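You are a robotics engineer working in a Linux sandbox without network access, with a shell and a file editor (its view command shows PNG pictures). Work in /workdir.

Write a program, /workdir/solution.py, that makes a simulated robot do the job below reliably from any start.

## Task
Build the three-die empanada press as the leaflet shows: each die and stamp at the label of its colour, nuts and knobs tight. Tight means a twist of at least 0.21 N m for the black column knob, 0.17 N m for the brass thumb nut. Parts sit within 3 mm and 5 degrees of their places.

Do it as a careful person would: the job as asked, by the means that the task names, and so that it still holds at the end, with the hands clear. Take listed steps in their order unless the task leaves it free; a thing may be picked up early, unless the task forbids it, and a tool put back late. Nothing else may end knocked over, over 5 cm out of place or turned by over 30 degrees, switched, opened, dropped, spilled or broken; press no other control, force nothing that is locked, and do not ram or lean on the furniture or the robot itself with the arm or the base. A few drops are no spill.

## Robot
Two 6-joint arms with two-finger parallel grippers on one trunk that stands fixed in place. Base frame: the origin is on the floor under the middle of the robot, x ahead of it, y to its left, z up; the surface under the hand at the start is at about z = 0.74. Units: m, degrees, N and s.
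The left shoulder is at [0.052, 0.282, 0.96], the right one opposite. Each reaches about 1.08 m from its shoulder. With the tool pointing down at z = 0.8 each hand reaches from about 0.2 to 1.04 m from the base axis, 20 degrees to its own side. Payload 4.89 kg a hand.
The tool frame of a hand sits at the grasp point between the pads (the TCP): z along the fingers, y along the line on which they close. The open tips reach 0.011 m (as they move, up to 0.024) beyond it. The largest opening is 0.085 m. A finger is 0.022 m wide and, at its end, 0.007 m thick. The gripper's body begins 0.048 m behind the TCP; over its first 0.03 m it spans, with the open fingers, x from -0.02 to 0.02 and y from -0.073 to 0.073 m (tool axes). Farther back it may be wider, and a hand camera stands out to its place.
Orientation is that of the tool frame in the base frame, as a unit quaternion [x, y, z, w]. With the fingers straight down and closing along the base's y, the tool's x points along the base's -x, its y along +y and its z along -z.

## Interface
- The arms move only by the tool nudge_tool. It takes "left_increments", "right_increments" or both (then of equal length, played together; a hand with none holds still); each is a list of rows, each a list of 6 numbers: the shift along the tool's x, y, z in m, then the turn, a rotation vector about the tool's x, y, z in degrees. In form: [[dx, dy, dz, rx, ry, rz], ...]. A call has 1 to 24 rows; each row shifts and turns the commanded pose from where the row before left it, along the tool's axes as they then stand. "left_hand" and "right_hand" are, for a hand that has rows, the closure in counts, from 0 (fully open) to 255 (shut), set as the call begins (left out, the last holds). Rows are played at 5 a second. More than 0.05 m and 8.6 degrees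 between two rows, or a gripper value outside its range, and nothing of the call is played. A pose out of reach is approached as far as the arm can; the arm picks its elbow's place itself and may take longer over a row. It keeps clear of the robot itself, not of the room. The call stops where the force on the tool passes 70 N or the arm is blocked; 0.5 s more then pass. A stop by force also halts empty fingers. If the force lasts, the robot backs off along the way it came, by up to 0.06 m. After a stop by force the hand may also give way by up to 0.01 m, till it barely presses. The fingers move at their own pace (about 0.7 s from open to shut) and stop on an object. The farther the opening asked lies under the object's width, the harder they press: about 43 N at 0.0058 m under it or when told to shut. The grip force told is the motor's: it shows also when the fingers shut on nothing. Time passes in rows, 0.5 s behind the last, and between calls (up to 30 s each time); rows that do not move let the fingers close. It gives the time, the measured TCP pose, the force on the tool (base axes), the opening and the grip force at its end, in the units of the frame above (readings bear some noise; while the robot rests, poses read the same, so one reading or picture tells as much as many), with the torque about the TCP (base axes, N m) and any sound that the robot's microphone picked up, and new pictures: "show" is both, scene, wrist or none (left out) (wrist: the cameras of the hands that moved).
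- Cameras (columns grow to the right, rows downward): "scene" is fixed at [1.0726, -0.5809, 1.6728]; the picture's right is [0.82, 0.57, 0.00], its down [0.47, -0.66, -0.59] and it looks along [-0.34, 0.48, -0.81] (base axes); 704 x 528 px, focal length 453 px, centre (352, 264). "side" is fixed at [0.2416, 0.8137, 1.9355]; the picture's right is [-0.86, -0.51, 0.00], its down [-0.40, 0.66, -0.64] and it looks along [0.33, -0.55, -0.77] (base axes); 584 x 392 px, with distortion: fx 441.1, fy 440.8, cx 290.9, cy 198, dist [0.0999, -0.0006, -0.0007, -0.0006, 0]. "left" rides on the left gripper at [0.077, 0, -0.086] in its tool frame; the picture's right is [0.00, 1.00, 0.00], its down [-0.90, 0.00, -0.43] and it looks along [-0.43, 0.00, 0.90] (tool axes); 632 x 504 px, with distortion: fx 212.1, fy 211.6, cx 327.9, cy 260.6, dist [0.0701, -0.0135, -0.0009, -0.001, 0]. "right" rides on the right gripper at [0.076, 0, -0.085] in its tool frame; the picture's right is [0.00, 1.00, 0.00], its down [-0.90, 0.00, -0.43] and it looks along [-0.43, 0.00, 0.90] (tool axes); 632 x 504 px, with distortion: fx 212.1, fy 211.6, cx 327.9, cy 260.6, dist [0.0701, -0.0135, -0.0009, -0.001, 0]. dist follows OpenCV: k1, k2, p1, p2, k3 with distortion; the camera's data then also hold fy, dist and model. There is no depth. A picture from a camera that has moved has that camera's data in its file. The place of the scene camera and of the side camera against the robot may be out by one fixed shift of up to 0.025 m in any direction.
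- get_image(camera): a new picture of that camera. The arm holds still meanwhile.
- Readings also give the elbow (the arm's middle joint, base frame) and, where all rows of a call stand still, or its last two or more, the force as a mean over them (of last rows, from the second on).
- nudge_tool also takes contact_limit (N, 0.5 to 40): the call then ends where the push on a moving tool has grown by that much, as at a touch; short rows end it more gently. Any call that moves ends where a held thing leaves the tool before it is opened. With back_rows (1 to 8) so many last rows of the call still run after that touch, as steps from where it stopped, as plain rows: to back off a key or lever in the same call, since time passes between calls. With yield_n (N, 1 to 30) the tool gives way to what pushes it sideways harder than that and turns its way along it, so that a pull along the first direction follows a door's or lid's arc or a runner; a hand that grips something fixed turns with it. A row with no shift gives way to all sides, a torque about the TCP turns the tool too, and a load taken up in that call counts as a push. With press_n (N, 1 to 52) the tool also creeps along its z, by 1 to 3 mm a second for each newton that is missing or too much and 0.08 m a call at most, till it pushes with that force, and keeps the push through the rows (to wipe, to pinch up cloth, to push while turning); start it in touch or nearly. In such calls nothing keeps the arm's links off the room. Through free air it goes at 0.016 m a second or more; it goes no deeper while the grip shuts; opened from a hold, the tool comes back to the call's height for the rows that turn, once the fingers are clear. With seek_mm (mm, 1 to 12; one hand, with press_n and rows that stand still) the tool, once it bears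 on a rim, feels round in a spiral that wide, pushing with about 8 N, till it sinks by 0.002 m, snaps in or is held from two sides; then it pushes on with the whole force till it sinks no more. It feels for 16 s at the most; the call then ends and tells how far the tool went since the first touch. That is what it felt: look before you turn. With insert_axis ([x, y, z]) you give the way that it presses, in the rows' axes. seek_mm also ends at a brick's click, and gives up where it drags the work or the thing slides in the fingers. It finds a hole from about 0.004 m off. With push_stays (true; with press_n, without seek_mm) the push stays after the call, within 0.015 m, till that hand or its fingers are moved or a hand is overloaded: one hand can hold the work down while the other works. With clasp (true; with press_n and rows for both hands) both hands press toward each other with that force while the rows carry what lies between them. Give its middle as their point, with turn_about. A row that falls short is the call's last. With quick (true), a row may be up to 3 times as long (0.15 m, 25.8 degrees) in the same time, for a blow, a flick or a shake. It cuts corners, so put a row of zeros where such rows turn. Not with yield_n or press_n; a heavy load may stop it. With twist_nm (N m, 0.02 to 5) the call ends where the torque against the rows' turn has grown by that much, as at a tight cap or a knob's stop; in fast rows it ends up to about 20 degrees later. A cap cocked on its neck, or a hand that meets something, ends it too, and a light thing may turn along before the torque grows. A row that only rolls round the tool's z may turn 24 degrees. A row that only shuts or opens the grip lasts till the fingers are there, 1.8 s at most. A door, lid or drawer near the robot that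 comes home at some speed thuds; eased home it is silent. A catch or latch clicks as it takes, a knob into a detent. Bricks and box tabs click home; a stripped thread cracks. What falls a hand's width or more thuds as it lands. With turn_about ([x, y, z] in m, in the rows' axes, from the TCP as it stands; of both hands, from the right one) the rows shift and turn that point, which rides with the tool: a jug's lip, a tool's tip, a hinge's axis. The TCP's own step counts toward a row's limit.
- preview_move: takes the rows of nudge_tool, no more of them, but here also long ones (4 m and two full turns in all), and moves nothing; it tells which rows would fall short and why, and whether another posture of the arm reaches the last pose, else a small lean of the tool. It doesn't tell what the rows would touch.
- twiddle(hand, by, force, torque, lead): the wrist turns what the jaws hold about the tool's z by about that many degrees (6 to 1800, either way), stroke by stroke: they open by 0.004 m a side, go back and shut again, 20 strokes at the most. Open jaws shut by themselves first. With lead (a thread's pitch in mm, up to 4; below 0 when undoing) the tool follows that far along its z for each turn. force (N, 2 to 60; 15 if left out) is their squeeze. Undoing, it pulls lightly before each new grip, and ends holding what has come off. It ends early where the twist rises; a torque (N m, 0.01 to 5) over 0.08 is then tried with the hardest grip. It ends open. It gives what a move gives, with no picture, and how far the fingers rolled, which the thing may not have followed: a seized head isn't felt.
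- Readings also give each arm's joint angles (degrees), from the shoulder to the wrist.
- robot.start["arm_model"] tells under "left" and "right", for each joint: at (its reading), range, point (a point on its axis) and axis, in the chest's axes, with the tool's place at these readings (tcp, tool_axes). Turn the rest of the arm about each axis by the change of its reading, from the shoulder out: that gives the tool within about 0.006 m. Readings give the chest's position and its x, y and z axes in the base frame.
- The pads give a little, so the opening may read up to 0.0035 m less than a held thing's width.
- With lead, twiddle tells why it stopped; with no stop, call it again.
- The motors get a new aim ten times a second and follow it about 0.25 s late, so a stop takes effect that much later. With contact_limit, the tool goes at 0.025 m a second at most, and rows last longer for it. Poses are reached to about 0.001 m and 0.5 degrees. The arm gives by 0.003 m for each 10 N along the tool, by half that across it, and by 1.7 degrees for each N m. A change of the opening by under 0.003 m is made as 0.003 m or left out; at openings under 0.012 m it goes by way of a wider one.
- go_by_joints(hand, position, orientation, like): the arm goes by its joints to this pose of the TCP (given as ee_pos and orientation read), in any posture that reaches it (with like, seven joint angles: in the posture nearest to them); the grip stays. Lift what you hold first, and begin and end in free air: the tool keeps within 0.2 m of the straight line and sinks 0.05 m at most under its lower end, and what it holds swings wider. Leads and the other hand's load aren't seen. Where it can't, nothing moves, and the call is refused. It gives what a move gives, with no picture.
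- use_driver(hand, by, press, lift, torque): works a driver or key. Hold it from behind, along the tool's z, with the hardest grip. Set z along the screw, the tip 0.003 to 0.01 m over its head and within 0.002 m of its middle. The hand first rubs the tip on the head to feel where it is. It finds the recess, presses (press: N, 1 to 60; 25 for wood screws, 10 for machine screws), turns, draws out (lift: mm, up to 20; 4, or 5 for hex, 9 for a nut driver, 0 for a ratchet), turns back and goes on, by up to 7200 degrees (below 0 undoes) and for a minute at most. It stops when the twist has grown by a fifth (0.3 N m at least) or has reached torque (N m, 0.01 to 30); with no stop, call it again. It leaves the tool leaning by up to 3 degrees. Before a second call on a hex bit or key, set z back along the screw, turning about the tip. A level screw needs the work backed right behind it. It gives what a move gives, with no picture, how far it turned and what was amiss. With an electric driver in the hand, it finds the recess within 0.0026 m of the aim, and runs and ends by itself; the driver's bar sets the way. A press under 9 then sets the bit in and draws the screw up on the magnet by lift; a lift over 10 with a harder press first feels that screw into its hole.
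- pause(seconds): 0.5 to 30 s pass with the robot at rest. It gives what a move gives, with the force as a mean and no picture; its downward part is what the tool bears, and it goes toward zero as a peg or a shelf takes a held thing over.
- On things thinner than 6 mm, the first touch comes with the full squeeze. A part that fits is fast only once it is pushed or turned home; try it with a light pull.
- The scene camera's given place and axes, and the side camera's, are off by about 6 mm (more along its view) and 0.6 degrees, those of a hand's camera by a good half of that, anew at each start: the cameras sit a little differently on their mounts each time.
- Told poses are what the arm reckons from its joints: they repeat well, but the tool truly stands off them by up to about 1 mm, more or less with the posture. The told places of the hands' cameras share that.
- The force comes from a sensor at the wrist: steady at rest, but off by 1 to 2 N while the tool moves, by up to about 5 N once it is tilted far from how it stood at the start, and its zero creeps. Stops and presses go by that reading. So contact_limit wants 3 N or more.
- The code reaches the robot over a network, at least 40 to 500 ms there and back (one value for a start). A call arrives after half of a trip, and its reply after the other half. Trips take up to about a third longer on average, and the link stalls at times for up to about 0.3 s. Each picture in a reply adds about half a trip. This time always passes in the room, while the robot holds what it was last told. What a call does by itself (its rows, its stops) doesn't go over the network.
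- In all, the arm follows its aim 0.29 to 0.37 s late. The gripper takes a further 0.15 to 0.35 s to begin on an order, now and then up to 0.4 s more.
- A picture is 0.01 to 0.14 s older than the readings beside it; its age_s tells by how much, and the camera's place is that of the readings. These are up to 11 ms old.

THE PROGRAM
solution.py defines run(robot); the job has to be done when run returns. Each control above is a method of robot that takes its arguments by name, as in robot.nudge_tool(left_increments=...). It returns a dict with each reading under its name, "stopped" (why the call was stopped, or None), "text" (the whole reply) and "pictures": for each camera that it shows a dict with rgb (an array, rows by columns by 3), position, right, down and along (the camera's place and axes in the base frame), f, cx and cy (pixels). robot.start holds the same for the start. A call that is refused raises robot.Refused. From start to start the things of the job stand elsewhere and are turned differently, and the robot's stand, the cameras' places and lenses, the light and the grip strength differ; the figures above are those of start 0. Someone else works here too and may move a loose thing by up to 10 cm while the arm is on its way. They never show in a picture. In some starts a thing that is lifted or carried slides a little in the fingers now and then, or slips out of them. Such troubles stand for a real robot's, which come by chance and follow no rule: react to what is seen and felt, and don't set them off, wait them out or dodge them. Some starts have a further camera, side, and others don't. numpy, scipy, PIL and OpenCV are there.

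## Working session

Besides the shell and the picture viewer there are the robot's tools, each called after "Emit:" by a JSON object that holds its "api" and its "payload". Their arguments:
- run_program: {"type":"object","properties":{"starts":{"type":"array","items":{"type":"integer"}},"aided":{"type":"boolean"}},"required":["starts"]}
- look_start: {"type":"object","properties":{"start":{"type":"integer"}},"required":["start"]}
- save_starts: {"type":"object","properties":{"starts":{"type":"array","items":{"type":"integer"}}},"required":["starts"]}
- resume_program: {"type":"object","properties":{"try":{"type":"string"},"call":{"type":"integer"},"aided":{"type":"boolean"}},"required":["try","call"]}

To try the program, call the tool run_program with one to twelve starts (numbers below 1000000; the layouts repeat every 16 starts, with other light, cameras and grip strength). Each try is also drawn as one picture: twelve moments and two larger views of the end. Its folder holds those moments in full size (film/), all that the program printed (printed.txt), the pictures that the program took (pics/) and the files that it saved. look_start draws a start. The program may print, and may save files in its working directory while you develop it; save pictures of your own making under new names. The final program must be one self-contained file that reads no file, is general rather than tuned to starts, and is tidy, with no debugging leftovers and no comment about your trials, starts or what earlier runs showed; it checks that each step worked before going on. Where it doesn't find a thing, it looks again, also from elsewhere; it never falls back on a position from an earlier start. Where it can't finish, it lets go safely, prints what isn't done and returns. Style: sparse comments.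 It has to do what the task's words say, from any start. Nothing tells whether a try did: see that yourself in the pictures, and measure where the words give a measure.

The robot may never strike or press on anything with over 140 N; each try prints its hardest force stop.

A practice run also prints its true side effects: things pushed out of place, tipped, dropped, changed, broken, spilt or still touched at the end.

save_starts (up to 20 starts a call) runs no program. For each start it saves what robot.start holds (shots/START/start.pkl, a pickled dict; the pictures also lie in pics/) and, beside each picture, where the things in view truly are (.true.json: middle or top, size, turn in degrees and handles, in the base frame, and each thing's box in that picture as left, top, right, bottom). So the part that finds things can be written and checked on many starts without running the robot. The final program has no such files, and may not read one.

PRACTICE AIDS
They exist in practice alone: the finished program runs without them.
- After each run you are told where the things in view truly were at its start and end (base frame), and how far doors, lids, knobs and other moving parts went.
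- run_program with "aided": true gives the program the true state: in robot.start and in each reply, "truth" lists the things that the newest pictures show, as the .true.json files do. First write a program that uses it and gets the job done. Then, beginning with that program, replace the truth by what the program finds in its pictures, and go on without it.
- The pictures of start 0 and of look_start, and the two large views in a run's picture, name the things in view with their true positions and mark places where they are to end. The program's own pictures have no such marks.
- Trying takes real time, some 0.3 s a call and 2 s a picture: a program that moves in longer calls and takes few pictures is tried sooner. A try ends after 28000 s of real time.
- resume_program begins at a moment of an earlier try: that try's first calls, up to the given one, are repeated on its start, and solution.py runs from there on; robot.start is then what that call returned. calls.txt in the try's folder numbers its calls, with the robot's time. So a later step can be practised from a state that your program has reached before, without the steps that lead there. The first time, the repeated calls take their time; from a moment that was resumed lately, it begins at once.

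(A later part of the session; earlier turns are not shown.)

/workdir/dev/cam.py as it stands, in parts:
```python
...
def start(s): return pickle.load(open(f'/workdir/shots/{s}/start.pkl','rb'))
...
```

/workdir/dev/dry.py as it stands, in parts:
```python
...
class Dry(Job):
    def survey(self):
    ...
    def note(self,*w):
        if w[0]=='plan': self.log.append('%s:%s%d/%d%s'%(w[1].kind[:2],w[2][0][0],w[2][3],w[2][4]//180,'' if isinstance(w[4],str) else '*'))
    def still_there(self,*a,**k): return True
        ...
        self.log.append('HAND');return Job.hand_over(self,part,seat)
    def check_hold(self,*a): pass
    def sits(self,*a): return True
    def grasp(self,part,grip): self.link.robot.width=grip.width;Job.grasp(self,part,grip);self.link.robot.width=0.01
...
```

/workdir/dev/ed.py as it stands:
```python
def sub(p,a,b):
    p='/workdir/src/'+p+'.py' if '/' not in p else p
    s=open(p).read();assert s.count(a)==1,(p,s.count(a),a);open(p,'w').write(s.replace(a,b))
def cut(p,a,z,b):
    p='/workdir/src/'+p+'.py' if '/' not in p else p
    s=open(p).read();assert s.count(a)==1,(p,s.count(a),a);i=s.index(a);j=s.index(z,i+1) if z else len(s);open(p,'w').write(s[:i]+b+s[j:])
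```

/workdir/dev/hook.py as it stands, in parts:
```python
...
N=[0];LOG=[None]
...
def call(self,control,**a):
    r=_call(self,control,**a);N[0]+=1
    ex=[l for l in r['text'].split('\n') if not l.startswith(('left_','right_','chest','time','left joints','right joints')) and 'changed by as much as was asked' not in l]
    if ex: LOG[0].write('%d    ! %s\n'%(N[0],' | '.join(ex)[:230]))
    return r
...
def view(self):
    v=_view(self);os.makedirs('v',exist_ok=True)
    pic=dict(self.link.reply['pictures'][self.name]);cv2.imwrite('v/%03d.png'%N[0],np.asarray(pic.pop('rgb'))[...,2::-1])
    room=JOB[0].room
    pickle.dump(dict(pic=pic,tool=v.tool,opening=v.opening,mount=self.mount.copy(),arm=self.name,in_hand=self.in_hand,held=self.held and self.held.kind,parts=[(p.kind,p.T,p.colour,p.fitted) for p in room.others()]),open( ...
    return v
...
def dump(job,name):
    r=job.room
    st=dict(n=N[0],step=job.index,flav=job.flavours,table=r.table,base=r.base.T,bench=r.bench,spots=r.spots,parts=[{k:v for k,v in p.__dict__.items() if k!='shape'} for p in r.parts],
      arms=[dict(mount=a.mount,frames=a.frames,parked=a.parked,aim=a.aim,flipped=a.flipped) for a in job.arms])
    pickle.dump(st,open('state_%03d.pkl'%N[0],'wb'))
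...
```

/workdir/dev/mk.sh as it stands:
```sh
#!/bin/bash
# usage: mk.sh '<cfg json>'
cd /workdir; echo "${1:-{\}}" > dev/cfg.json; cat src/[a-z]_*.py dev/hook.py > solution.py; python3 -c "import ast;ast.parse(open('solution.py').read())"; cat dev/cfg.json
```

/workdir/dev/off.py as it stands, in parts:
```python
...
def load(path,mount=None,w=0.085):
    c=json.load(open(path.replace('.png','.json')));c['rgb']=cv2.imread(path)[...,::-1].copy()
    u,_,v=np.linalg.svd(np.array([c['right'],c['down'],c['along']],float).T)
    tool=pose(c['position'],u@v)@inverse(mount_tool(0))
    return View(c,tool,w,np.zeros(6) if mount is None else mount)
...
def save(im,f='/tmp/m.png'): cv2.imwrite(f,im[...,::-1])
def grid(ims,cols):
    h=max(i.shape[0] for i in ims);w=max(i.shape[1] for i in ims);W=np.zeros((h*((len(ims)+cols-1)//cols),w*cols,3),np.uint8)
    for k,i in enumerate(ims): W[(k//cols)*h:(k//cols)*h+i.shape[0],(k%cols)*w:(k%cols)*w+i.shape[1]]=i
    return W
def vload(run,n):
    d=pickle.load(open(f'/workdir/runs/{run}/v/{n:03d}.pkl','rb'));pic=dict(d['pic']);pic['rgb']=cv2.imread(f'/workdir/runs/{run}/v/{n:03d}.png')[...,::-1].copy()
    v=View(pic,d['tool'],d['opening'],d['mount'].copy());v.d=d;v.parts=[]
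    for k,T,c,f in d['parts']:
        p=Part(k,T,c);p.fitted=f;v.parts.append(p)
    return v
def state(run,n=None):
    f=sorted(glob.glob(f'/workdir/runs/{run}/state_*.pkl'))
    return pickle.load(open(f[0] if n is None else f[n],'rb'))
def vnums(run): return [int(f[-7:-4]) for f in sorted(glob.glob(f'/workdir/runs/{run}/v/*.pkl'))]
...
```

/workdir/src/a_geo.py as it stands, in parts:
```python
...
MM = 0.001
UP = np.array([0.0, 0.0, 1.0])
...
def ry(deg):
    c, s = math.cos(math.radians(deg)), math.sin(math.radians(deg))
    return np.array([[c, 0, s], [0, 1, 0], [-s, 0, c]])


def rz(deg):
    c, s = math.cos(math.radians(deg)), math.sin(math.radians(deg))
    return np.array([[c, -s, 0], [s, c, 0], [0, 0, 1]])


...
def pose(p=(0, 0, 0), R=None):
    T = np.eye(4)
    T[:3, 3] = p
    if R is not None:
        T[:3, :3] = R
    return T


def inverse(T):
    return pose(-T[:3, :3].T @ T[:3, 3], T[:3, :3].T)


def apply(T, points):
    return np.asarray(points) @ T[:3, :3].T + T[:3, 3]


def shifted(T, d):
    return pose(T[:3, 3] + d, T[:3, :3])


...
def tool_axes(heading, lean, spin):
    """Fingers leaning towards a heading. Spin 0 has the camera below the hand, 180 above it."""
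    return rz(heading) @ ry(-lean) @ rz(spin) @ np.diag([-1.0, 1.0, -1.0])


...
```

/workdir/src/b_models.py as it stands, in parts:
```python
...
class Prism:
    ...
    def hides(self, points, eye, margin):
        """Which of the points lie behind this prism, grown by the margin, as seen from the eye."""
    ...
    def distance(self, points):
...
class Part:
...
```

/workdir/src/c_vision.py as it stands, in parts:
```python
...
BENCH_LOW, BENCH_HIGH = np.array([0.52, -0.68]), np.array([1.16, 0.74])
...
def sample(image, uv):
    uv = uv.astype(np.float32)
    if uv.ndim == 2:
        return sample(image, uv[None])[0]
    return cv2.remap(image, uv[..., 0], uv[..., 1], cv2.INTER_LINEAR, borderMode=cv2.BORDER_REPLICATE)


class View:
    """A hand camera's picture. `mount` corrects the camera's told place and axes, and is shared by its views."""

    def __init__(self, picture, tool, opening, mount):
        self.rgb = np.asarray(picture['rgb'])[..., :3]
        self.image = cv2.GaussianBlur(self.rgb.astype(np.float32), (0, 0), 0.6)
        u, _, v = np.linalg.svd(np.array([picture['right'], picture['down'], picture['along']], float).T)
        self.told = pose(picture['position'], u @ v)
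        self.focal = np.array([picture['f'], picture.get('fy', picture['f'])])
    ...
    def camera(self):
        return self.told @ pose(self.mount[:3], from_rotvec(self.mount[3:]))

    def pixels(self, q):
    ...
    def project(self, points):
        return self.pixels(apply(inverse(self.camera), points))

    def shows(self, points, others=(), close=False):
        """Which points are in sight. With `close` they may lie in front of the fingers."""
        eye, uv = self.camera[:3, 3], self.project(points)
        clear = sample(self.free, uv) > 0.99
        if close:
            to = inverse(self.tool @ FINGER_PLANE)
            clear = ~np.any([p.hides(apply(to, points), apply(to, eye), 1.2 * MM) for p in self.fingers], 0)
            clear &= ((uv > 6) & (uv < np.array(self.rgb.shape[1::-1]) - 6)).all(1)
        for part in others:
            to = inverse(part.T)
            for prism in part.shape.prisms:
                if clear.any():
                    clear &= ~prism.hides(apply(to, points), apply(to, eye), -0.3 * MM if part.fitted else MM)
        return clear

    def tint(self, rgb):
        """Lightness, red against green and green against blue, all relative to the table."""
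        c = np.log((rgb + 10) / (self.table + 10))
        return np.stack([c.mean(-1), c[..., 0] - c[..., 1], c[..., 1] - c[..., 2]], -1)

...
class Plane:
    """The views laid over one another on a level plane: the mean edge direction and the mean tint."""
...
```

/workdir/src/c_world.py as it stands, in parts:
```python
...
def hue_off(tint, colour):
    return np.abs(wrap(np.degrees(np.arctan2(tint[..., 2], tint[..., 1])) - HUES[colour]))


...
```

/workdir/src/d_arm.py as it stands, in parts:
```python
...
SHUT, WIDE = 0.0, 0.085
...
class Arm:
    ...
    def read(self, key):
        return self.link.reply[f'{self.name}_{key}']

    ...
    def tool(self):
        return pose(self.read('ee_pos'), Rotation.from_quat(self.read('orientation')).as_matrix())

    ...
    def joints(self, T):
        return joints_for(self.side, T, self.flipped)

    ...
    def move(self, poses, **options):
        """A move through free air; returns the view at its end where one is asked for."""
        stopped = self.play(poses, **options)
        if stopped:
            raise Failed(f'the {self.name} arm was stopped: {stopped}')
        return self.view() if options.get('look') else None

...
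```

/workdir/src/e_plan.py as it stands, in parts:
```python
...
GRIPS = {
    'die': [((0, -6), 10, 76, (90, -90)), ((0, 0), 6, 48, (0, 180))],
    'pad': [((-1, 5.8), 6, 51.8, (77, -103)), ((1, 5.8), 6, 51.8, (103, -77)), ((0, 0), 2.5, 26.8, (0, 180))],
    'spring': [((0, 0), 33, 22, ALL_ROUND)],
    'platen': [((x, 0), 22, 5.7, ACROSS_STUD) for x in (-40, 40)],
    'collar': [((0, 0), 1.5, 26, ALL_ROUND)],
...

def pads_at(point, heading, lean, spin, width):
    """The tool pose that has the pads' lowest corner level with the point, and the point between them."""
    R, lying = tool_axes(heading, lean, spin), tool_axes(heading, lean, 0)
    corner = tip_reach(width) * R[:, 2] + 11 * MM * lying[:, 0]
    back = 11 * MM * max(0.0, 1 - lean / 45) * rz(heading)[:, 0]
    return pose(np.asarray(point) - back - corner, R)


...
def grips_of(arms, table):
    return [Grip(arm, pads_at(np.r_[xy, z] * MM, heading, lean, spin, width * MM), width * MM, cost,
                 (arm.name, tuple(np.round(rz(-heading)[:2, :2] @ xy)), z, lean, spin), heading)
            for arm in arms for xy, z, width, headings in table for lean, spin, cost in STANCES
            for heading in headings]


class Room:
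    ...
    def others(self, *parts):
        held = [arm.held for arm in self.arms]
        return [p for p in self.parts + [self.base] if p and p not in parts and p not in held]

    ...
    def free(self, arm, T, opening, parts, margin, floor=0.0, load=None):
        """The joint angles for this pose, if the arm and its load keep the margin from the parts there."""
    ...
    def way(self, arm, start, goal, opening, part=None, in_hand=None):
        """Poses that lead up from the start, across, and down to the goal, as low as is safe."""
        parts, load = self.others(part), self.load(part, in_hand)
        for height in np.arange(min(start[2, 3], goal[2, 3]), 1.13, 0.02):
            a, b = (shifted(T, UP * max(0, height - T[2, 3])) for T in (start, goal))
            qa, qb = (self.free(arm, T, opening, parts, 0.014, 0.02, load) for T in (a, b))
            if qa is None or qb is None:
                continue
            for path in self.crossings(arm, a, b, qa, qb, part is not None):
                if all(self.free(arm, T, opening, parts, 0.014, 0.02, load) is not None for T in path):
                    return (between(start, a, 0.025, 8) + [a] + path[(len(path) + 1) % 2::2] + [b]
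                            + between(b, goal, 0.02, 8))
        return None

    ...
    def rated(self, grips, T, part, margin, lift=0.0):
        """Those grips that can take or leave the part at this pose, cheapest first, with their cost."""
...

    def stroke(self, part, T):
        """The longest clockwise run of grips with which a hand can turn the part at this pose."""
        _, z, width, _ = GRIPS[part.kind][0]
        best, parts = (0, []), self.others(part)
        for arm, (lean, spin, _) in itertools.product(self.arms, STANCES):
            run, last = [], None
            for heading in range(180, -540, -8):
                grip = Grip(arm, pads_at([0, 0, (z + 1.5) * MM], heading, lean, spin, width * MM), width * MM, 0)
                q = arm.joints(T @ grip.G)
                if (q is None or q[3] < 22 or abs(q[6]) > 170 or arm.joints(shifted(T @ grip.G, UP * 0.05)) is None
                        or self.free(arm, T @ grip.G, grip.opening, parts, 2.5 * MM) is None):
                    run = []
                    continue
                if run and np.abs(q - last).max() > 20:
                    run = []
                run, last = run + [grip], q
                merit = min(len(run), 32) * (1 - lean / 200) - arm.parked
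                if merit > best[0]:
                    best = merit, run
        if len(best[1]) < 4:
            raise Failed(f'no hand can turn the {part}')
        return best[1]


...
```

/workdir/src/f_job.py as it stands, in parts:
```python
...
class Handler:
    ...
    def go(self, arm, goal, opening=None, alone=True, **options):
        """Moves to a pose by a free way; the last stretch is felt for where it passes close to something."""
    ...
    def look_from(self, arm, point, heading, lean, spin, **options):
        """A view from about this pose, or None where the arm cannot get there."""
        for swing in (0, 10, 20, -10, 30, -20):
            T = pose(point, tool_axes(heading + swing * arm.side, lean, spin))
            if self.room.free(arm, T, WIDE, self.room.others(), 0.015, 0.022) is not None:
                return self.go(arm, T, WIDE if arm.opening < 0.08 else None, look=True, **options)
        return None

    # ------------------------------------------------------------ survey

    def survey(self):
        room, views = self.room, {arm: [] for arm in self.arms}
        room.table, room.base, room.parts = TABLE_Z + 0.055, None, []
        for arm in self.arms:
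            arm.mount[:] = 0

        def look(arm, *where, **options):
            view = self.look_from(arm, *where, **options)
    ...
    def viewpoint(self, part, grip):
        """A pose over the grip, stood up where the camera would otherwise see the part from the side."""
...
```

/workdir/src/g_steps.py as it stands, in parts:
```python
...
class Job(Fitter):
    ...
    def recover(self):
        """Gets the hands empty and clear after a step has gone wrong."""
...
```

View /tmp/m.png

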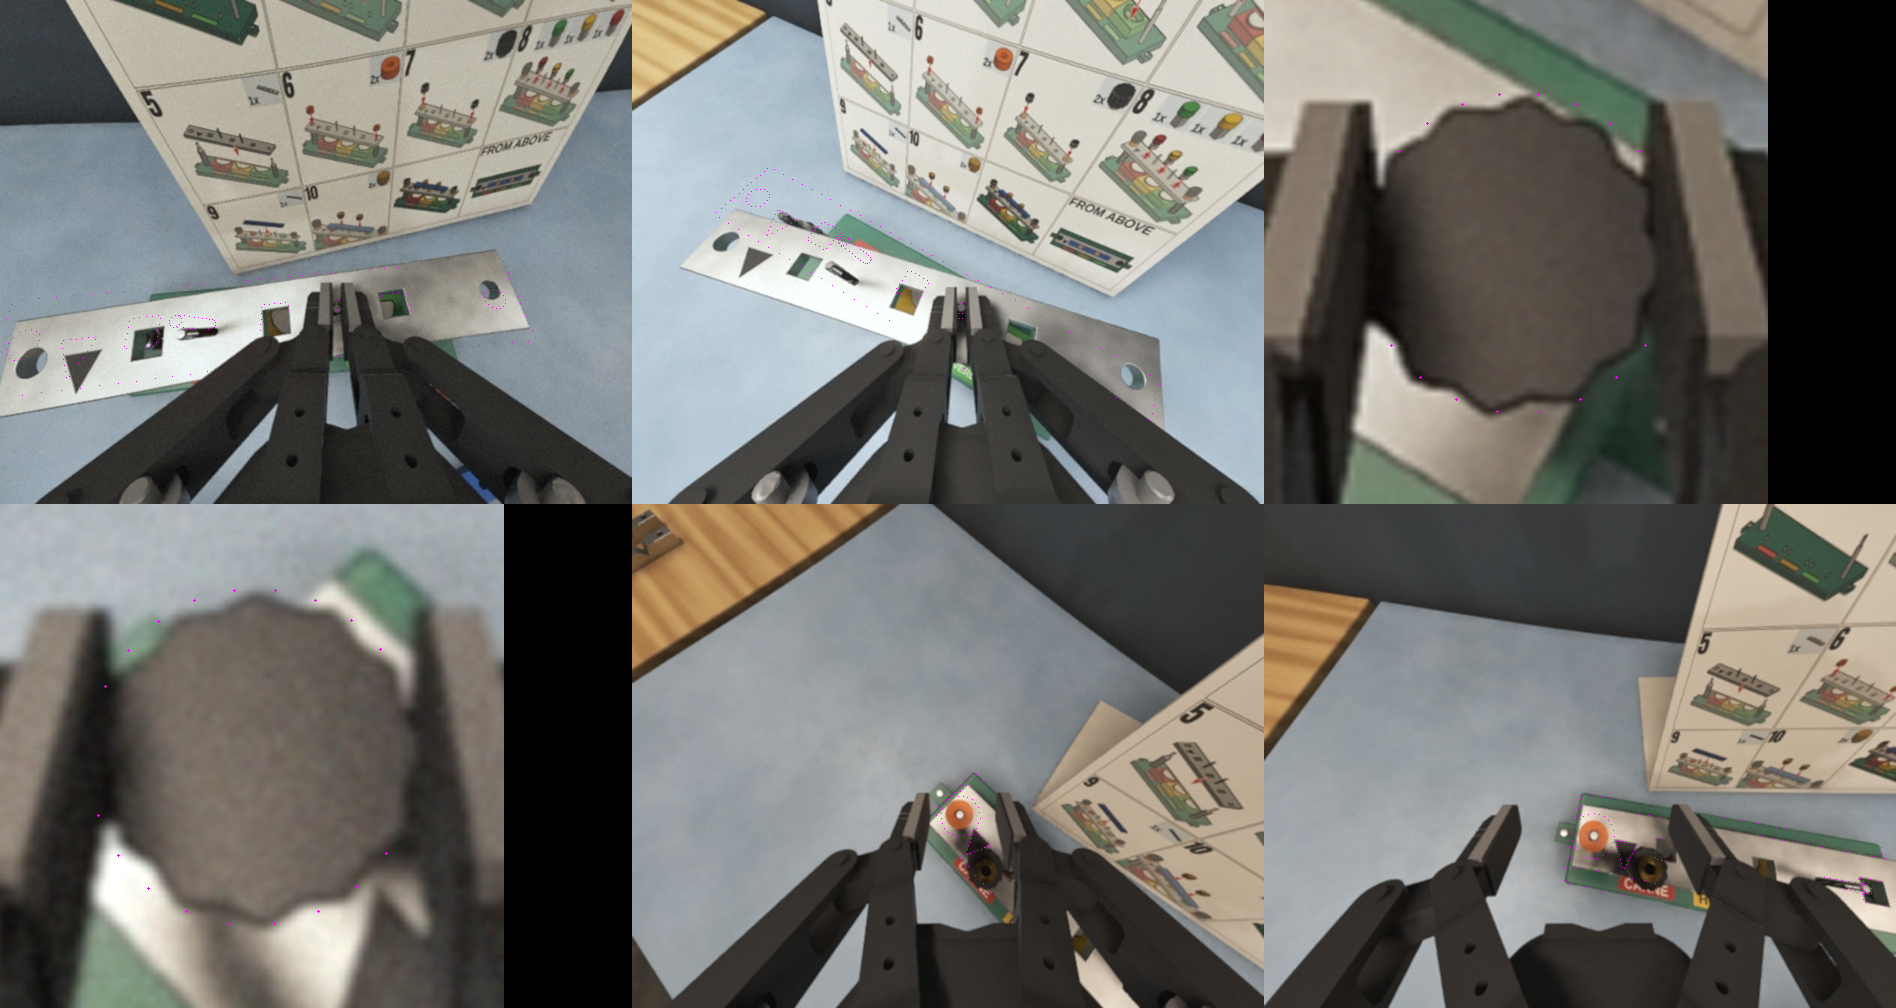

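```bash
cd /workdir/dev; cat > /tmp/a.py <<'E'
exec(open('off.py').read())
ims=[vload('023_start28',n).rgb for n in (133,135,137,139)]
save(grid(ims,2))
E
python3 /tmp/a.py; ls ../runs/023_start28
```

```text
calls.txt
film
film.png
log.txt
pics
printed.txt
solution.py
state_024.pkl
state_035.pkl
state_055.pkl
state_069.pkl
state_083.pkl
state_102.pkl
state_114.pkl
state_124.pkl
v
```

View /tmp/m.png

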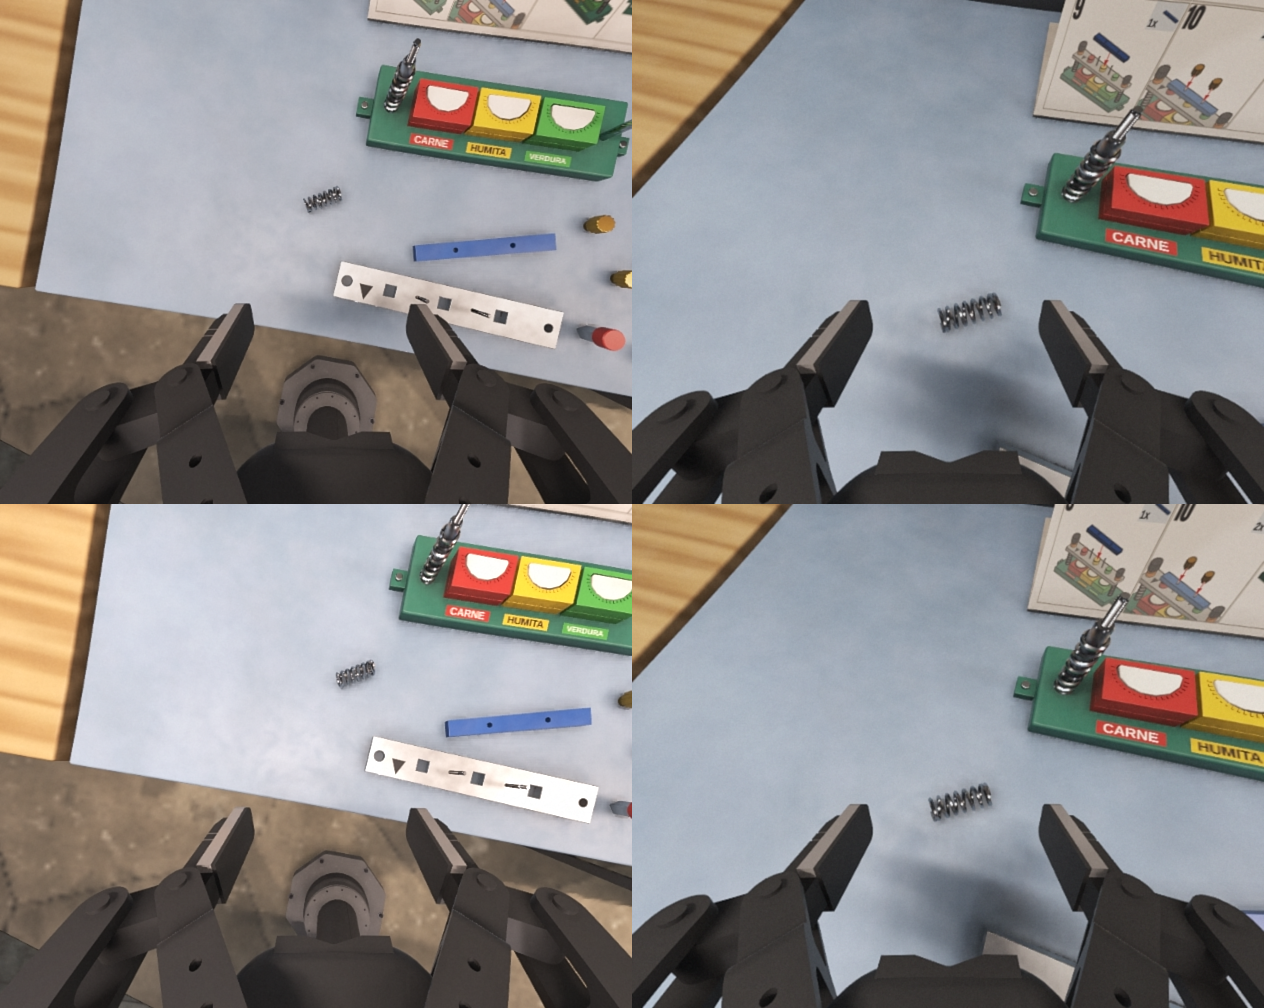

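```bash
cd /workdir; cat > /tmp/e.py <<'E'
exec(open('dev/ed.py').read())
sub('e_plan',"if p and p not in parts and p not in held]","if p and p not in parts and p not in held and not p.lost]")
sub('e_plan',"""        parts, load = self.others(part), self.load(part, in_hand)
""","""        parts, load = self.others(part), self.load(part, in_hand)
        floor = 0.07 if any(p.lost for p in self.parts) else 0.02
""")
sub('e_plan',"qa, qb = (self.free(arm, T, opening, parts, 0.014, 0.02, load) for T in (a, b))","qa, qb = (self.free(arm, T, opening, parts, 0.014, floor, load) for T in (a, b))")
sub('e_plan',"if all(self.free(arm, T, opening, parts, 0.014, 0.02, load) is not None for T in path):","if all(self.free(arm, T, opening, parts, 0.014, floor, load) is not None for T in path):")
sub('e_plan',"""    def stroke(self, part, T):""","""    def viewpoints(self, arm, centre, size, count=5):
        \"\"\"Tool poses from which the camera sees a spot from as many sides as it can, and how far they spread.\"\"\"
        parts, options = self.others(), []
        for heading, (lean, spin) in itertools.product(range(-180, 180, 30), OUTLOOKS):
            for rise in np.arange(0, 0.13, 0.03):
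                T = pose(centre + UP * (0.055 + size + rise), tool_axes(heading, lean, spin))
                q, eye = arm.joints(T), apply(T, CAMERA)
                if q is None or q[3] < 20 or arm.joints(shifted(T, UP * 0.06)) is None:
                    break
                if self.free(arm, T, WIDE, parts, 0.016, centre[2] - self.table + 0.03) is not None:
                    if not hidden([centre + UP * 8 * MM], eye, parts).any():
                        options.append(((eye - centre) / np.linalg.norm(eye - centre), 2 * rise, q[6], T))
                    break
        chosen, spread = [], 0.0
        while options and len(chosen) < count:
            merits = [min((np.linalg.norm(d - c[0]) for c in chosen), default=d[2]) - cost for d, cost, _, _ in options]
            spread += max(merits)
            chosen.append(options.pop(int(np.argmax(merits))))
        return [c[3] for c in sorted(chosen, key=lambda c: c[2])], spread

    def stroke(self, part, T):""")
sub('e_plan',"""

def pads_at(""","""OUTLOOKS = ((45, 180), (22, 180), (0, 0), (18, 0), (35, 0), (30, 90), (30, -90))
CAMERA = np.array([0.0765, 0, -0.0855])


def pads_at(""")
sub('c_vision',"""        for part in others:
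            to = inverse(part.T)
            for prism in part.shape.prisms:
                if clear.any():
                    clear &= ~prism.hides(apply(to, points), apply(to, eye), -0.3 * MM if part.fitted else MM)
        return clear
""","""        clear[clear] = ~hidden(points[clear], eye, others)
        return clear
""")
sub('c_vision',"""class View:""","""def hidden(points, eye, parts):
    behind = np.zeros(len(points), bool)
    for part in parts:
        to = inverse(part.T)
        for prism in part.shape.prisms:
            behind |= prism.hides(apply(to, points), apply(to, eye), -0.3 * MM if part.fitted else MM)
    return behind


class View:""")
sub('f_job',"""    # ------------------------------------------------------------ survey
""","""    def look_around(self, centre, size):
        options = [(*self.room.viewpoints(arm, centre, size), arm) for arm in self.arms]
        poses, _, arm = max(options, key=lambda o: o[1] - 0.3 * o[2].parked)
        views = []
        for T in poses:
            with contextlib.suppress(Failed):
                views.append(self.go(arm, T, WIDE if arm.opening < 0.08 else None, look=True))
        return views

    # ------------------------------------------------------------ survey
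""")
sub('dev/hook.py',"pickle.dump(dict(pic=pic,","pickle.dump(dict(truth=self.link.reply.get('truth'),pic=pic,")
sub('dev/dry.py',"def check_hold(self,*a): pass","def check_hold(self,*a): return True")
E
python3 /tmp/e.py
cat > dev/s_drops.py <<'E'
import random
job.survey();job.index=1;dump(job,'s')
room=job.room
seed=int(abs(room.base.T[0,3]*1e7))%100000;rng=np.random.default_rng(seed)
kinds=['spring','stamp','knob','nut','stamp',str(rng.choice(['pad','collar'])),str(rng.choice(['knob','nut'])),str(rng.choice(['die','bar','platen','collar','pad']))]
used=[];samples=[]
for kind in kinds:
  try:
    c=[p for p in room.parts if p.kind==kind and p not in used]
    if not c: continue
    part=c[rng.integers(len(c))];used.append(part)
    takes=list(itertools.islice(room.rated(grips_of(job.arms,GRIPS[kind]),part.T,part,4*MM),8))
    if not takes: continue
    grip=takes[rng.integers(len(takes))][1];arm=grip.arm
    view=job.go(arm,job.viewpoint(part,grip),WIDE,look=True)
    if not job.still_there(part,[view]) and part.lost: continue
    job.grasp(part,grip)
    mode=rng.choice(['near','any','base'],p=[.4,.3,.3]);tip=rng.choice([0,1],p=[.35,.65])
    for k in range(200):
        xy={'near':part.T[:2,3]+rng.normal(0,0.02,2),'any':room.spots[rng.integers(len(room.spots))],'base':apply(room.base.T,[rng.uniform(-.17,.17),rng.uniform(-.07,.03),0])[:2]}[mode if k<150 else 'near']
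        T=pose([*xy,room.table+rng.uniform(0.04,0.11)],part.T[:3,:3])@inverse(arm.in_hand)
        a=rng.uniform(-85,85)*tip*(0.1 if kind=='platen' else 1)
        T=T@pose(R=ry(a))
        if T[2,2]<-0.45 and room.free(arm,T,WIDE,room.others(),0.016,0.022,room.load(part,arm.in_hand)) is not None and room.way(arm,arm.aim,T,arm.opening,part,arm.in_hand): break
    else: T=shifted(arm.aim,UP*0.05)
    try:
        job.go(arm,T)
        arm.held=None;part.T=arm.tool@arm.in_hand;part.lost=True
        arm.move([],opening=WIDE)
    except Dropped: job.note('real slip')
    dropT=part.T.copy();job.link.call('pause',seconds=2)
    centre=part.T[:2,3];sides=sorted(job.arms,key=lambda a:-a.side*centre[1])
    x,y=min(max(centre[0]-0.16,0.55),0.82),centre[1];first=[];tr=[]
    for dy in (0,0.13,-0.13):
        if job.look_from(sides[0],[x,y+dy,0.96],10*sides[0].side,25,180): first.append(N[0]);tr+=job.link.reply['truth'] if isinstance(job.link.reply['truth'],list) else job.link.reply['truth']['things']
    mine=[t for t in tr if t['name'].split()[-1]==kind and (not part.colour or part.colour in t['name']) and not any(o.kind==kind and np.linalg.norm(apply(o.T,o.shape.centre)[:2]-t['centre'][:2])<0.008 for o in room.others(part))]
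    if not mine:
        job.note('SAMPLE',part,mode,'gone');samples.append(dict(kind=kind,colour=part.colour,drop=dropT,first=first,close=[],truth=None,index=room.parts.index(part)));room.parts.remove(part);continue
    t=min(mine[::-1],key=lambda t:np.linalg.norm(np.array(t['centre'][:2])-centre))
    n0=N[0];job.look_around(np.array(t['centre'])+rng.normal(0,0.003,3),part.shape.radius/2 if part.shape.radius>0.06 else 0)
    close=[int(f[2:5]) for f in sorted(glob.glob('v/*.pkl')) if int(f[2:5])>n0]
    job.note('SAMPLE',part,mode,round(a),'moved %.0f'%(np.linalg.norm(np.array(t['centre'][:2])-centre)/MM),t['centre'],t['size'],t['yaw'],t['tilt'],len(close))
    samples.append(dict(kind=kind,colour=part.colour,drop=dropT,first=first,close=close,truth=t,index=room.parts.index(part)))
    part.T=pose(np.array(t['centre'])-part.shape.centre,rz(t['yaw']));part.lost=False
  except Failed as e:
    job.note('TROUBLE',kind,e);job.recover()
  pickle.dump(samples,open('samples.pkl','wb'))
E
dev/mk.sh '{"script":"s_drops.py"}'; cd dev; python3 dry.py 0 2>&1 | tail -3; cat fake.py
```

```text
{"script":"s_drops.py"}
the press is built
0 32s rows 1853 calls 212 di:l45/1 di:l35/1* di:r45/1 di:r45/1 pa:l22/1 pa:l15/0 pa:r35/1 sp:l45/1 sp:l45/1 pl:l45/1 co:l45/1 co:r45/1 kn:r45/1 [l14/160] kn:r45/1 [r29/144] st:r45/1 st:l45/1 st:l45/1 ba:l45/1 nu:r45/1 [l29/136] nu:l45/1 [l47/120]
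# kinematic dry run of the planner on the true layouts
import glob,json,pickle,sys,time
for f in sorted(glob.glob('/workdir/src/[a-z]_*.py')): exec(compile(open(f).read(),f,'exec'))
class Fake:
    Refused=RuntimeError
    def __init__(s,st): s.start=dict(st);s.r=dict(st);s.rows=0;s.calls=0
    def nudge_tool(s,**k):
        r=s.r=dict(s.r);r['stopped']=None;s.calls+=1
        for n,sg in (('left',1),('right',-1)):
            if n+'_increments' in k:
                T=s.__dict__.get(n,pose(r[n+'_ee_pos'],Rotation.from_quat(r[n+'_orientation']).as_matrix()));s.rows+=len(k[n+'_increments'])
                for row in k[n+'_increments']:
                    lim=3 if k.get('quick') else 1
                    assert np.linalg.norm(row[:3])<0.05*lim and np.linalg.norm(row[3:])<8.6*lim,row
                    T=T@pose(row[:3],from_rotvec(np.radians(row[3:])));q=joints_for(sg,T,s.__dict__.get(n+'f',False))
                    if q is None: print('  IK!',n,T[:3,3].round(3))
                    else:
                        if abs(q[6]-r[n+'_joint angles'][6])>40: print('  JUMP',n,q,r[n+'_joint angles'])
                        r[n+'_joint angles']=q
                s.__dict__[n]=T;r[n+'_ee_pos']=T[:3,3];r[n+'_orientation']=Rotation.from_matrix(T[:3,:3]).as_quat()
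                if n+'_hand' in k: r[n+'_grip_width']=s.width if k[n+'_hand']==255 else 0.085*(1-k[n+'_hand']/255)
        return r
    def go_by_joints(s,hand,position,orientation,like):
        r=s.r=dict(s.r);s.__dict__[hand]=pose(position,Rotation.from_quat(orientation).as_matrix());s.__dict__[hand+'f']=like[5]<0
        r[hand+'_ee_pos']=position;r[hand+'_orientation']=orientation;r[hand+'_joint angles']=like;return r
```

```bash
cd /workdir; grep -l "truth" runs/*/solution.py | head -3; grep -h "truth" runs/00*/solution.py | head -5; cat > dev/s_t.py <<'E'
t=robot.start['truth'];print(type(t),len(t),str(t)[:300])
r=robot.get_image(camera='left');t=r['truth'];print(type(t),len(t),str(t)[:300])
E
dev/mk.sh '{"script":"s_t.py"}'
```

```text
runs/004_start0/solution.py
runs/007_start0/solution.py
runs/008_start0/solution.py
        for t in o.get('truth',[]):
def truth(A,name):
    return [(t['name'] if 'name' in t else t) for t in A.last.get('truth',[])]
    print(type(robot.start['truth']),str(robot.start['truth'])[:300])
        r=robot.get_image(camera='scene');print('   truth',[str(t)[:160] for t in r.get('truth',[]) if 'knob' in str(t)])
{"script":"s_t.py"}
```

Emit:
{"api": "run_program", "payload": {"starts": [0], "aided": true}}

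```text
start 0: the program ran to its end; ended at 1 s after 1 calls; force stops 0; side effects: none; picture: runs/024_start0/film.png
truly, at the start (base frame, m): red empanada die middle [0.641, 0.282, 0.75], turned 66.0 degrees; ejector pad middle [0.69, 0.385, 0.746], turned -113.0 degrees; red flavour stamp middle [0.678, -0.203, 0.757], turned -96.0 degrees; yellow empanada die middle [0.819, 0.201, 0.75], turned -90.0 degrees; ejector pad middle [0.664, 0.489, 0.746], turned -178.0 degrees; yellow flavour stamp middle [0.661, -0.132, 0.757], turned -109.0 degrees; green empanada die middle [0.866, 0.427, 0.75], turned -62.0 degrees; ejector pad middle [0.829, 0.059, 0.746], turned -105.0 degrees; green flavour stamp middle [0.684, -0.329, 0.757], turned -7.0 degrees; crimping platen middle [0.733, 0.043, 0.763], turned -92.0 degrees; blue clamp bar middle [0.908, 0.304, 0.745], turned -9.0 degrees; return spring middle [0.791, 0.45, 0.767], turned 59.0 degrees; stop collar middle [0.879, -0.502, 0.744], turned 31.0 degrees; return spring middle [0.648, 0.539, 0.767], turned -130.0 degrees; stop collar middle [0.65, -0.412, 0.744], turned -113.0 degrees; black column knob middle [0.873, -0.345, 0.751], turned 14.0 degrees
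truly, at the end (base frame, m): red empanada die middle [0.641, 0.282, 0.75], turned 66.0 degrees; ejector pad middle [0.69, 0.385, 0.746], turned -113.0 degrees; red flavour stamp middle [0.678, -0.203, 0.757], turned -96.0 degrees; yellow empanada die middle [0.819, 0.201, 0.75], turned -90.0 degrees; ejector pad middle [0.664, 0.489, 0.746], turned -178.0 degrees; yellow flavour stamp middle [0.661, -0.132, 0.757], turned -109.0 degrees; green empanada die middle [0.866, 0.427, 0.75], turned -62.0 degrees; ejector pad middle [0.829, 0.059, 0.746], turned -105.0 degrees; green flavour stamp middle [0.684, -0.329, 0.757], turned -7.0 degrees; crimping platen middle [0.733, 0.043, 0.763], turned -92.0 degrees; blue clamp bar middle [0.908, 0.304, 0.745], turned -9.0 degrees; return spring middle [0.791, 0.45, 0.767], turned 59.0 degrees; stop collar middle [0.879, -0.502, 0.744], turned 31.0 degrees; return spring middle [0.648, 0.539, 0.767], turned -130.0 degrees; stop collar middle [0.65, -0.412, 0.744], turned -113.0 degrees; black column knob middle [0.873, -0.345, 0.751], turned 14.0 degrees
<class 'list'> 16 [{'name': 'red empanada die', 'centre': [0.641, 0.282, 0.75], 'size': [0.076, 0.048, 0.02], 'yaw': 66.0, 'tilt': 0, 'foot_top_z': [0.74, 0.76]}, {'name': 'ejector pad', 'centre': [0.69, 0.385, 0.746], 'size': [0.054, 0.027, 0.012], 'yaw': -113.0, 'tilt': 0, 'foot_top_z': [0.74, 0.752]}, {'name': 're
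<class 'list'> 16 [{'name': 'red empanada die', 'centre': [0.641, 0.282, 0.75], 'size': [0.076, 0.048, 0.02], 'yaw': 66.0, 'tilt': 0, 'foot_top_z': [0.74, 0.76]}, {'name': 'ejector pad', 'centre': [0.69, 0.385, 0.746], 'size': [0.054, 0.027, 0.012], 'yaw': -113.0, 'tilt': 0, 'foot_top_z': [0.74, 0.752]}, {'name': 're
```

```bash
cd /workdir/dev; cat > /tmp/a.py <<'E'
exec(open('off.py').read())
import collections
S=collections.defaultdict(list)
for run in ['023_start%d'%s for s in (17,19,20,21,24,25,26,27,28)]:
  for n in vnums(run)[16::2]:
    v=vload(run,n)
    if v.d['held']: continue
    t=v.tint(v.image)
    for p in v.parts:
        if p.kind=='base' and False: continue
        if p.fitted and p.kind not in('base','platen'): continue
        if np.linalg.norm(p.T[:3,3]-v.camera[:3,3])>0.25: continue
        pts=apply(p.T,p.shape.prisms[0].corners)
        if v.shows(pts,[o for o in v.parts if o is not p]).mean()<(0.95 if p.kind not in('base','platen') else 0.3): continue
        m=np.zeros(t.shape[:2],np.uint8);cv2.fillConvexPoly(m,cv2.convexHull(np.int32(v.project(pts))),1);m=cv2.erode(m,np.ones((5,5)))&(v.free>0.9)
        x=t[m>0]
        if len(x): S[p.kind+(p.colour or '')].append(x[np.random.randint(len(x),size=300)])
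for k,x in sorted(S.items()):
    n=len(x);x=np.vstack(x);h=np.degrees(np.arctan2(x[:,2],x[:,1]));viv=np.hypot(x[:,1],x[:,2]);q=[3,10,50,90,97]
    print('%-12s %3d light'%(k,n),np.percentile(x[:,0],q).round(2),'hue',np.percentile(h,q).round(0),'viv',np.percentile(viv,q).round(2))
E
python3 /tmp/a.py
```

```text
bar            5 light [-0.74 -0.44 -0.25 -0.06 -0.03] hue [-128. -126. -107.  -87.  -74.] viv [0.1  0.13 0.25 0.45 0.48]
base          34 light [-1.05 -0.76 -0.34  0.05  0.19] hue [-173. -152.  107.  158.  177.] viv [0.12 0.2  0.41 0.83 1.01]
collar        15 light [-0.84 -0.61 -0.4  -0.23 -0.18] hue [28. 34. 42. 51. 56.] viv [0.13 0.42 0.76 0.87 0.91]
diegreen      10 light [-0.98 -0.63 -0.25  0.02  0.12] hue [108. 111. 123. 151. 159.] viv [0.18 0.27 0.47 0.72 0.82]
diered        15 light [-1.26 -0.98 -0.34 -0.12  0.01] hue [-17.  -9.  10.  15.  17.] viv [0.41 0.48 0.68 0.98 1.05]
dieyellow     15 light [-0.96 -0.69 -0.15  0.02  0.2 ] hue [66. 69. 75. 81. 89.] viv [0.32 0.47 0.76 1.08 1.22]
knob          21 light [-1.08 -0.97 -0.74 -0.56 -0.15] hue [13. 30. 40. 47. 53.] viv [0.03 0.1  0.15 0.17 0.5 ]
nut           28 light [-1.21 -1.   -0.71 -0.12  0.07] hue [60. 63. 70. 74. 80.] viv [0.44 0.55 0.69 0.87 0.89]
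pad           24 light [-0.33 -0.02  0.19  0.3   0.38] hue [ 31.  46.  51.  59. 128.] viv [0.08 0.09 0.14 0.17 0.19]
platen        34 light [-1.26 -0.82 -0.03  0.29  0.36] hue [-106.   32.   48.   66.  115.] viv [0.05 0.08 0.13 0.42 0.82]
spring        20 light [-1.22 -1.09 -0.75 -0.05  0.13] hue [-126.  -71.   31.   48.   70.] viv [0.01 0.02 0.05 0.1  0.13]
stampgreen    14 light [-1.2  -1.08 -0.55 -0.32 -0.12] hue [114. 119. 122. 129. 131.] viv [0.44 0.54 0.71 0.86 0.89]
stampred      13 light [-1.27 -1.07 -0.58 -0.2  -0.16] hue [ 2.  4.  9. 13. 15.] viv [0.51 0.61 0.79 1.03 1.09]
stampyellow   15 light [-0.84 -0.71 -0.28 -0.11 -0.02] hue [67. 70. 74. 80. 81.] viv [0.48 0.66 0.88 1.1  1.17]
```

```bash
cd /workdir; cat > src/c_x_strays.py <<'E'


# ---------------------------------------------------------------- finding a part that may lie any way up

def ramp(value, none, full):
    return np.clip((value - none) / (full - none), 0, 1)


def hue_name(part):
    return part.colour or {'collar': 'orange', 'nut': 'yellow', 'bar': 'blue', 'base': 'green'}.get(part.kind)


def silhouette(view, shape, T, prisms=None):
    """The outlines of a shape's prisms in a view."""
    to = inverse(view.camera) @ T
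    corners = (apply(to, prism.corners) for prism in prisms or shape.prisms)
    return [cv2.convexHull(np.float32(view.pixels(q[q[:, 2] > 0.01])))[:, 0] for q in corners if (q[:, 2] > 0.01).sum() > 2]


def filled(outlines, size, origin=(0, 0)):
    mask = np.zeros(size, np.uint8)
    for points in outlines:
        cv2.fillConvexPoly(mask, np.int32((points - origin) * 16), 1, shift=4)
    return mask


def likeness(part, view, known):
    """How much each pixel looks like the part (0 to 1), and where that tells nothing for a known look-alike."""
    tint, hue = view.tint(view.image), hue_name(part)
    light, vivid = tint[..., 0], np.hypot(tint[..., 1], tint[..., 2])
    if hue == 'blue':
        like = ramp(hue_off(tint, hue), 60, 40) * ramp(vivid, 0.1, 0.2)
    elif hue:
        like = ramp(hue_off(tint, hue), 26, 17) * ramp(vivid, 0.2, 0.4)
    elif part.kind in ('pad', 'platen'):
        like = ramp(vivid, 0.3, 0.22) * ramp(tint[..., 1] + tint[..., 2], 0.06, 0.13) * ramp(light, -0.65, -0.4)
    else:
        like = ramp(light, -0.3, -0.6) * ramp(vivid, 0.36, 0.26)
    like = like.astype(np.float32)
    if part.kind == 'spring':
        like = cv2.morphologyEx(like, cv2.MORPH_CLOSE, cv2.getStructuringElement(cv2.MORPH_ELLIPSE, (9, 9)))
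    dark = ('knob', 'spring')
    alike = []
    for other in known:
        if hue and hue_name(other) == hue or not hue and not hue_name(other) and (other.kind in dark) == (part.kind in dark):
            alike += silhouette(view, other.shape, other.T)
        elif part.kind in dark and other.kind in ('base', 'platen', 'stamp'):
            alike += silhouette(view, other.shape, other.T, other.shape.prisms[1:])
    blind = cv2.dilate(filled(alike, like.shape), np.ones((5, 5), np.uint8))
    return like, view.free * (1 - blind)


def traces(part, views, known, table, low, high, count):
    """The spots in space that look most like the part from all views at once."""
    cell, core = 3 * MM, 8 * MM
    xs, ys = (np.arange(a, b, cell) for a, b in zip(low, high))
    maps = [likeness(part, view, known) for view in views]
    spots = []
    for z in np.arange(6, 125, 7) * MM:
        points = np.stack(np.broadcast_arrays(xs[None], ys[:, None], table + z), -1).astype(np.float32)
        likes, total = 0, 0
        for view, (like, telling) in zip(views, maps):
            uv = view.pixels(cv2.transform(points, np.float32(inverse(view.camera)[:3])))
            weight = sample(telling, uv)
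            likes, total = likes + weight * sample(like, uv), total + weight
        agreed = (likes / (total + 0.3)) ** 2 * (total > 1.5)
        merit = cv2.GaussianBlur(agreed, (0, 0), 0.7 * core / cell)
        merit -= 0.8 * cv2.GaussianBlur(agreed, (0, 0), (min(part.shape.radius, 0.04) + 2 * core) / cell)
        peaks = (merit >= cv2.dilate(merit, np.ones((5, 5)))) & (merit > 0.1)
        spots += [(m - 0.5 * z, p) for m, p in zip(merit[peaks], points[peaks])]
    chosen = []
    for merit, point in sorted(spots, key=lambda s: -s[0]):
        if len(chosen) < count and all(np.linalg.norm(point - c[1]) > 0.03 for c in chosen):
            if all(prism.distance(apply(inverse(o.T), [point]))[0] > -3 * MM for o in known for prism in o.shape.prisms):
                chosen.append((merit, point.astype(float)))
    return chosen
E
cat > /tmp/a.py <<'E'
exec(open('off.py').read())
run='023_start28';vs=[vload(run,n) for n in (141,142,143)]
st=state(run,-1);known=[p for p in vs[0].parts if p.kind!='spring' or p.fitted]
p=Part('spring',pose());t=time.time()
print(traces(p,vs,known,st['table'],(0.55,-0.05),(1.0,0.4),5),time.time()-t)
ims=[]
for v in vs:
    l,w=likeness(p,v,known);ims+=[v.rgb,np.uint8(np.dstack([l*255,l*w*255,w*100]))]
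save(grid(ims,2)[::2,::2])
E
cd dev; python3 /tmp/a.py
```

```text
[(np.float64(0.6430394859313965), array([0.79299998, 0.13600001, 0.74544799])), (np.float64(0.5036883549690246), array([0.778     , 0.142     , 0.77344799])), (np.float64(0.464634672164917), array([ 0.59500003, -0.05      ,  0.85744798])), (np.float64(0.45612379026412964), array([ 0.56800002, -0.023     ,  0.74544799])), (np.float64(0.455214054107666), array([ 0.57700002, -0.005     ,  0.85044795]))] 0.13858294486999512
```

View /tmp/m.png

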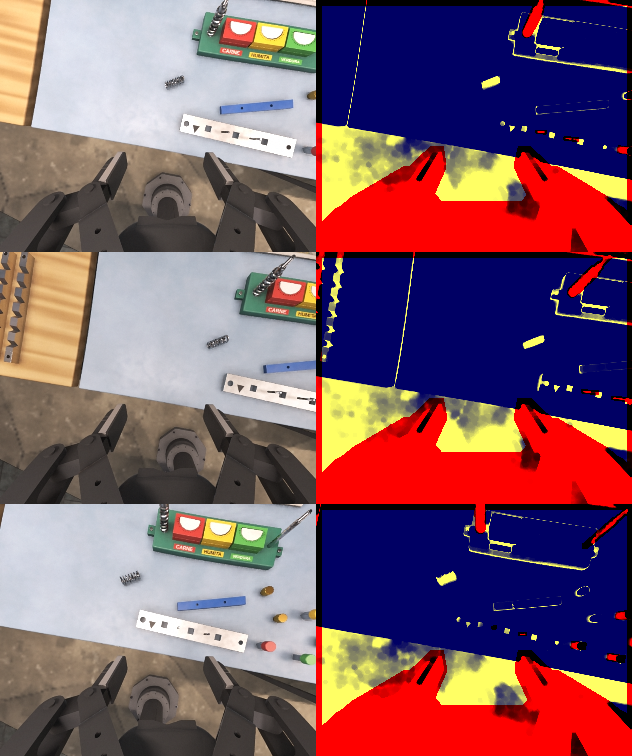

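```bash
cd /workdir/dev; cat > /tmp/a.py <<'E'
exec(open('off.py').read())
def table_outline(views,table):
    ground=Plane(views,table,BENCH_LOW-0.1,BENCH_HIGH+0.2)
    plain=(np.hypot(ground.tint[...,1],ground.tint[...,2])<0.07)&(np.abs(ground.tint[...,0]+0.1)<0.45)&ground.seen
    plain=cv2.morphologyEx(np.uint8(plain),cv2.MORPH_OPEN,np.ones((11,11),np.uint8))
    c=max(cv2.findContours(cv2.dilate(plain,np.ones((15,15),np.uint8)),cv2.RETR_EXTERNAL,cv2.CHAIN_APPROX_SIMPLE)[0],key=cv2.contourArea)
    return ground,plain,cv2.convexHull(c)
ims=[]
for s in (17,19,20,21,25,26,27,28):
    run='023_start%d'%s;st=state(run,0);vs=[vload(run,n) for n in vnums(run) if n<=st['n']]
    for v in vs: v.mount=st['arms'][v.d['arm']=='right']['mount']
    g,pl,h=table_outline(vs,st['table'])
    im=np.uint8(np.clip(np.dstack([128+100*g.tint[...,0]+200*g.tint[...,1],128+100*g.tint[...,0]+60*pl,128+100*g.tint[...,0]-200*g.tint[...,2]]),0,255)).copy();cv2.polylines(im,[h],True,(255,0,255),2)
    xy=g.low+h[:,0]*g.CELL-st['base'][:2,3];print(s,st['base'][:2,3].round(2),xy.min(0).round(3),xy.max(0).round(3))
    ims.append(im[::2,::2])
save(grid(ims,8))
E
python3 /tmp/a.py
```

```text
17 [0.98 0.03] [-0.362 -0.61 ] [0.38  0.616]
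19 [ 0.93 -0.02] [-0.361 -0.612] [0.422 0.612]
20 [0.98 0.08] [-0.363 -0.615] [0.379 0.611]
21 [ 0.93 -0.02] [-0.363 -0.672] [0.429 0.613]
25 [0.93 0.03] [-0.362 -0.612] [0.419 0.614]
26 [ 0.93 -0.02] [-0.361 -0.611] [0.422 0.615]
27 [0.98 0.08] [-0.363 -0.615] [0.379 0.614]
28 [ 0.93 -0.07] [-0.362 -0.612] [0.43  0.612]
```

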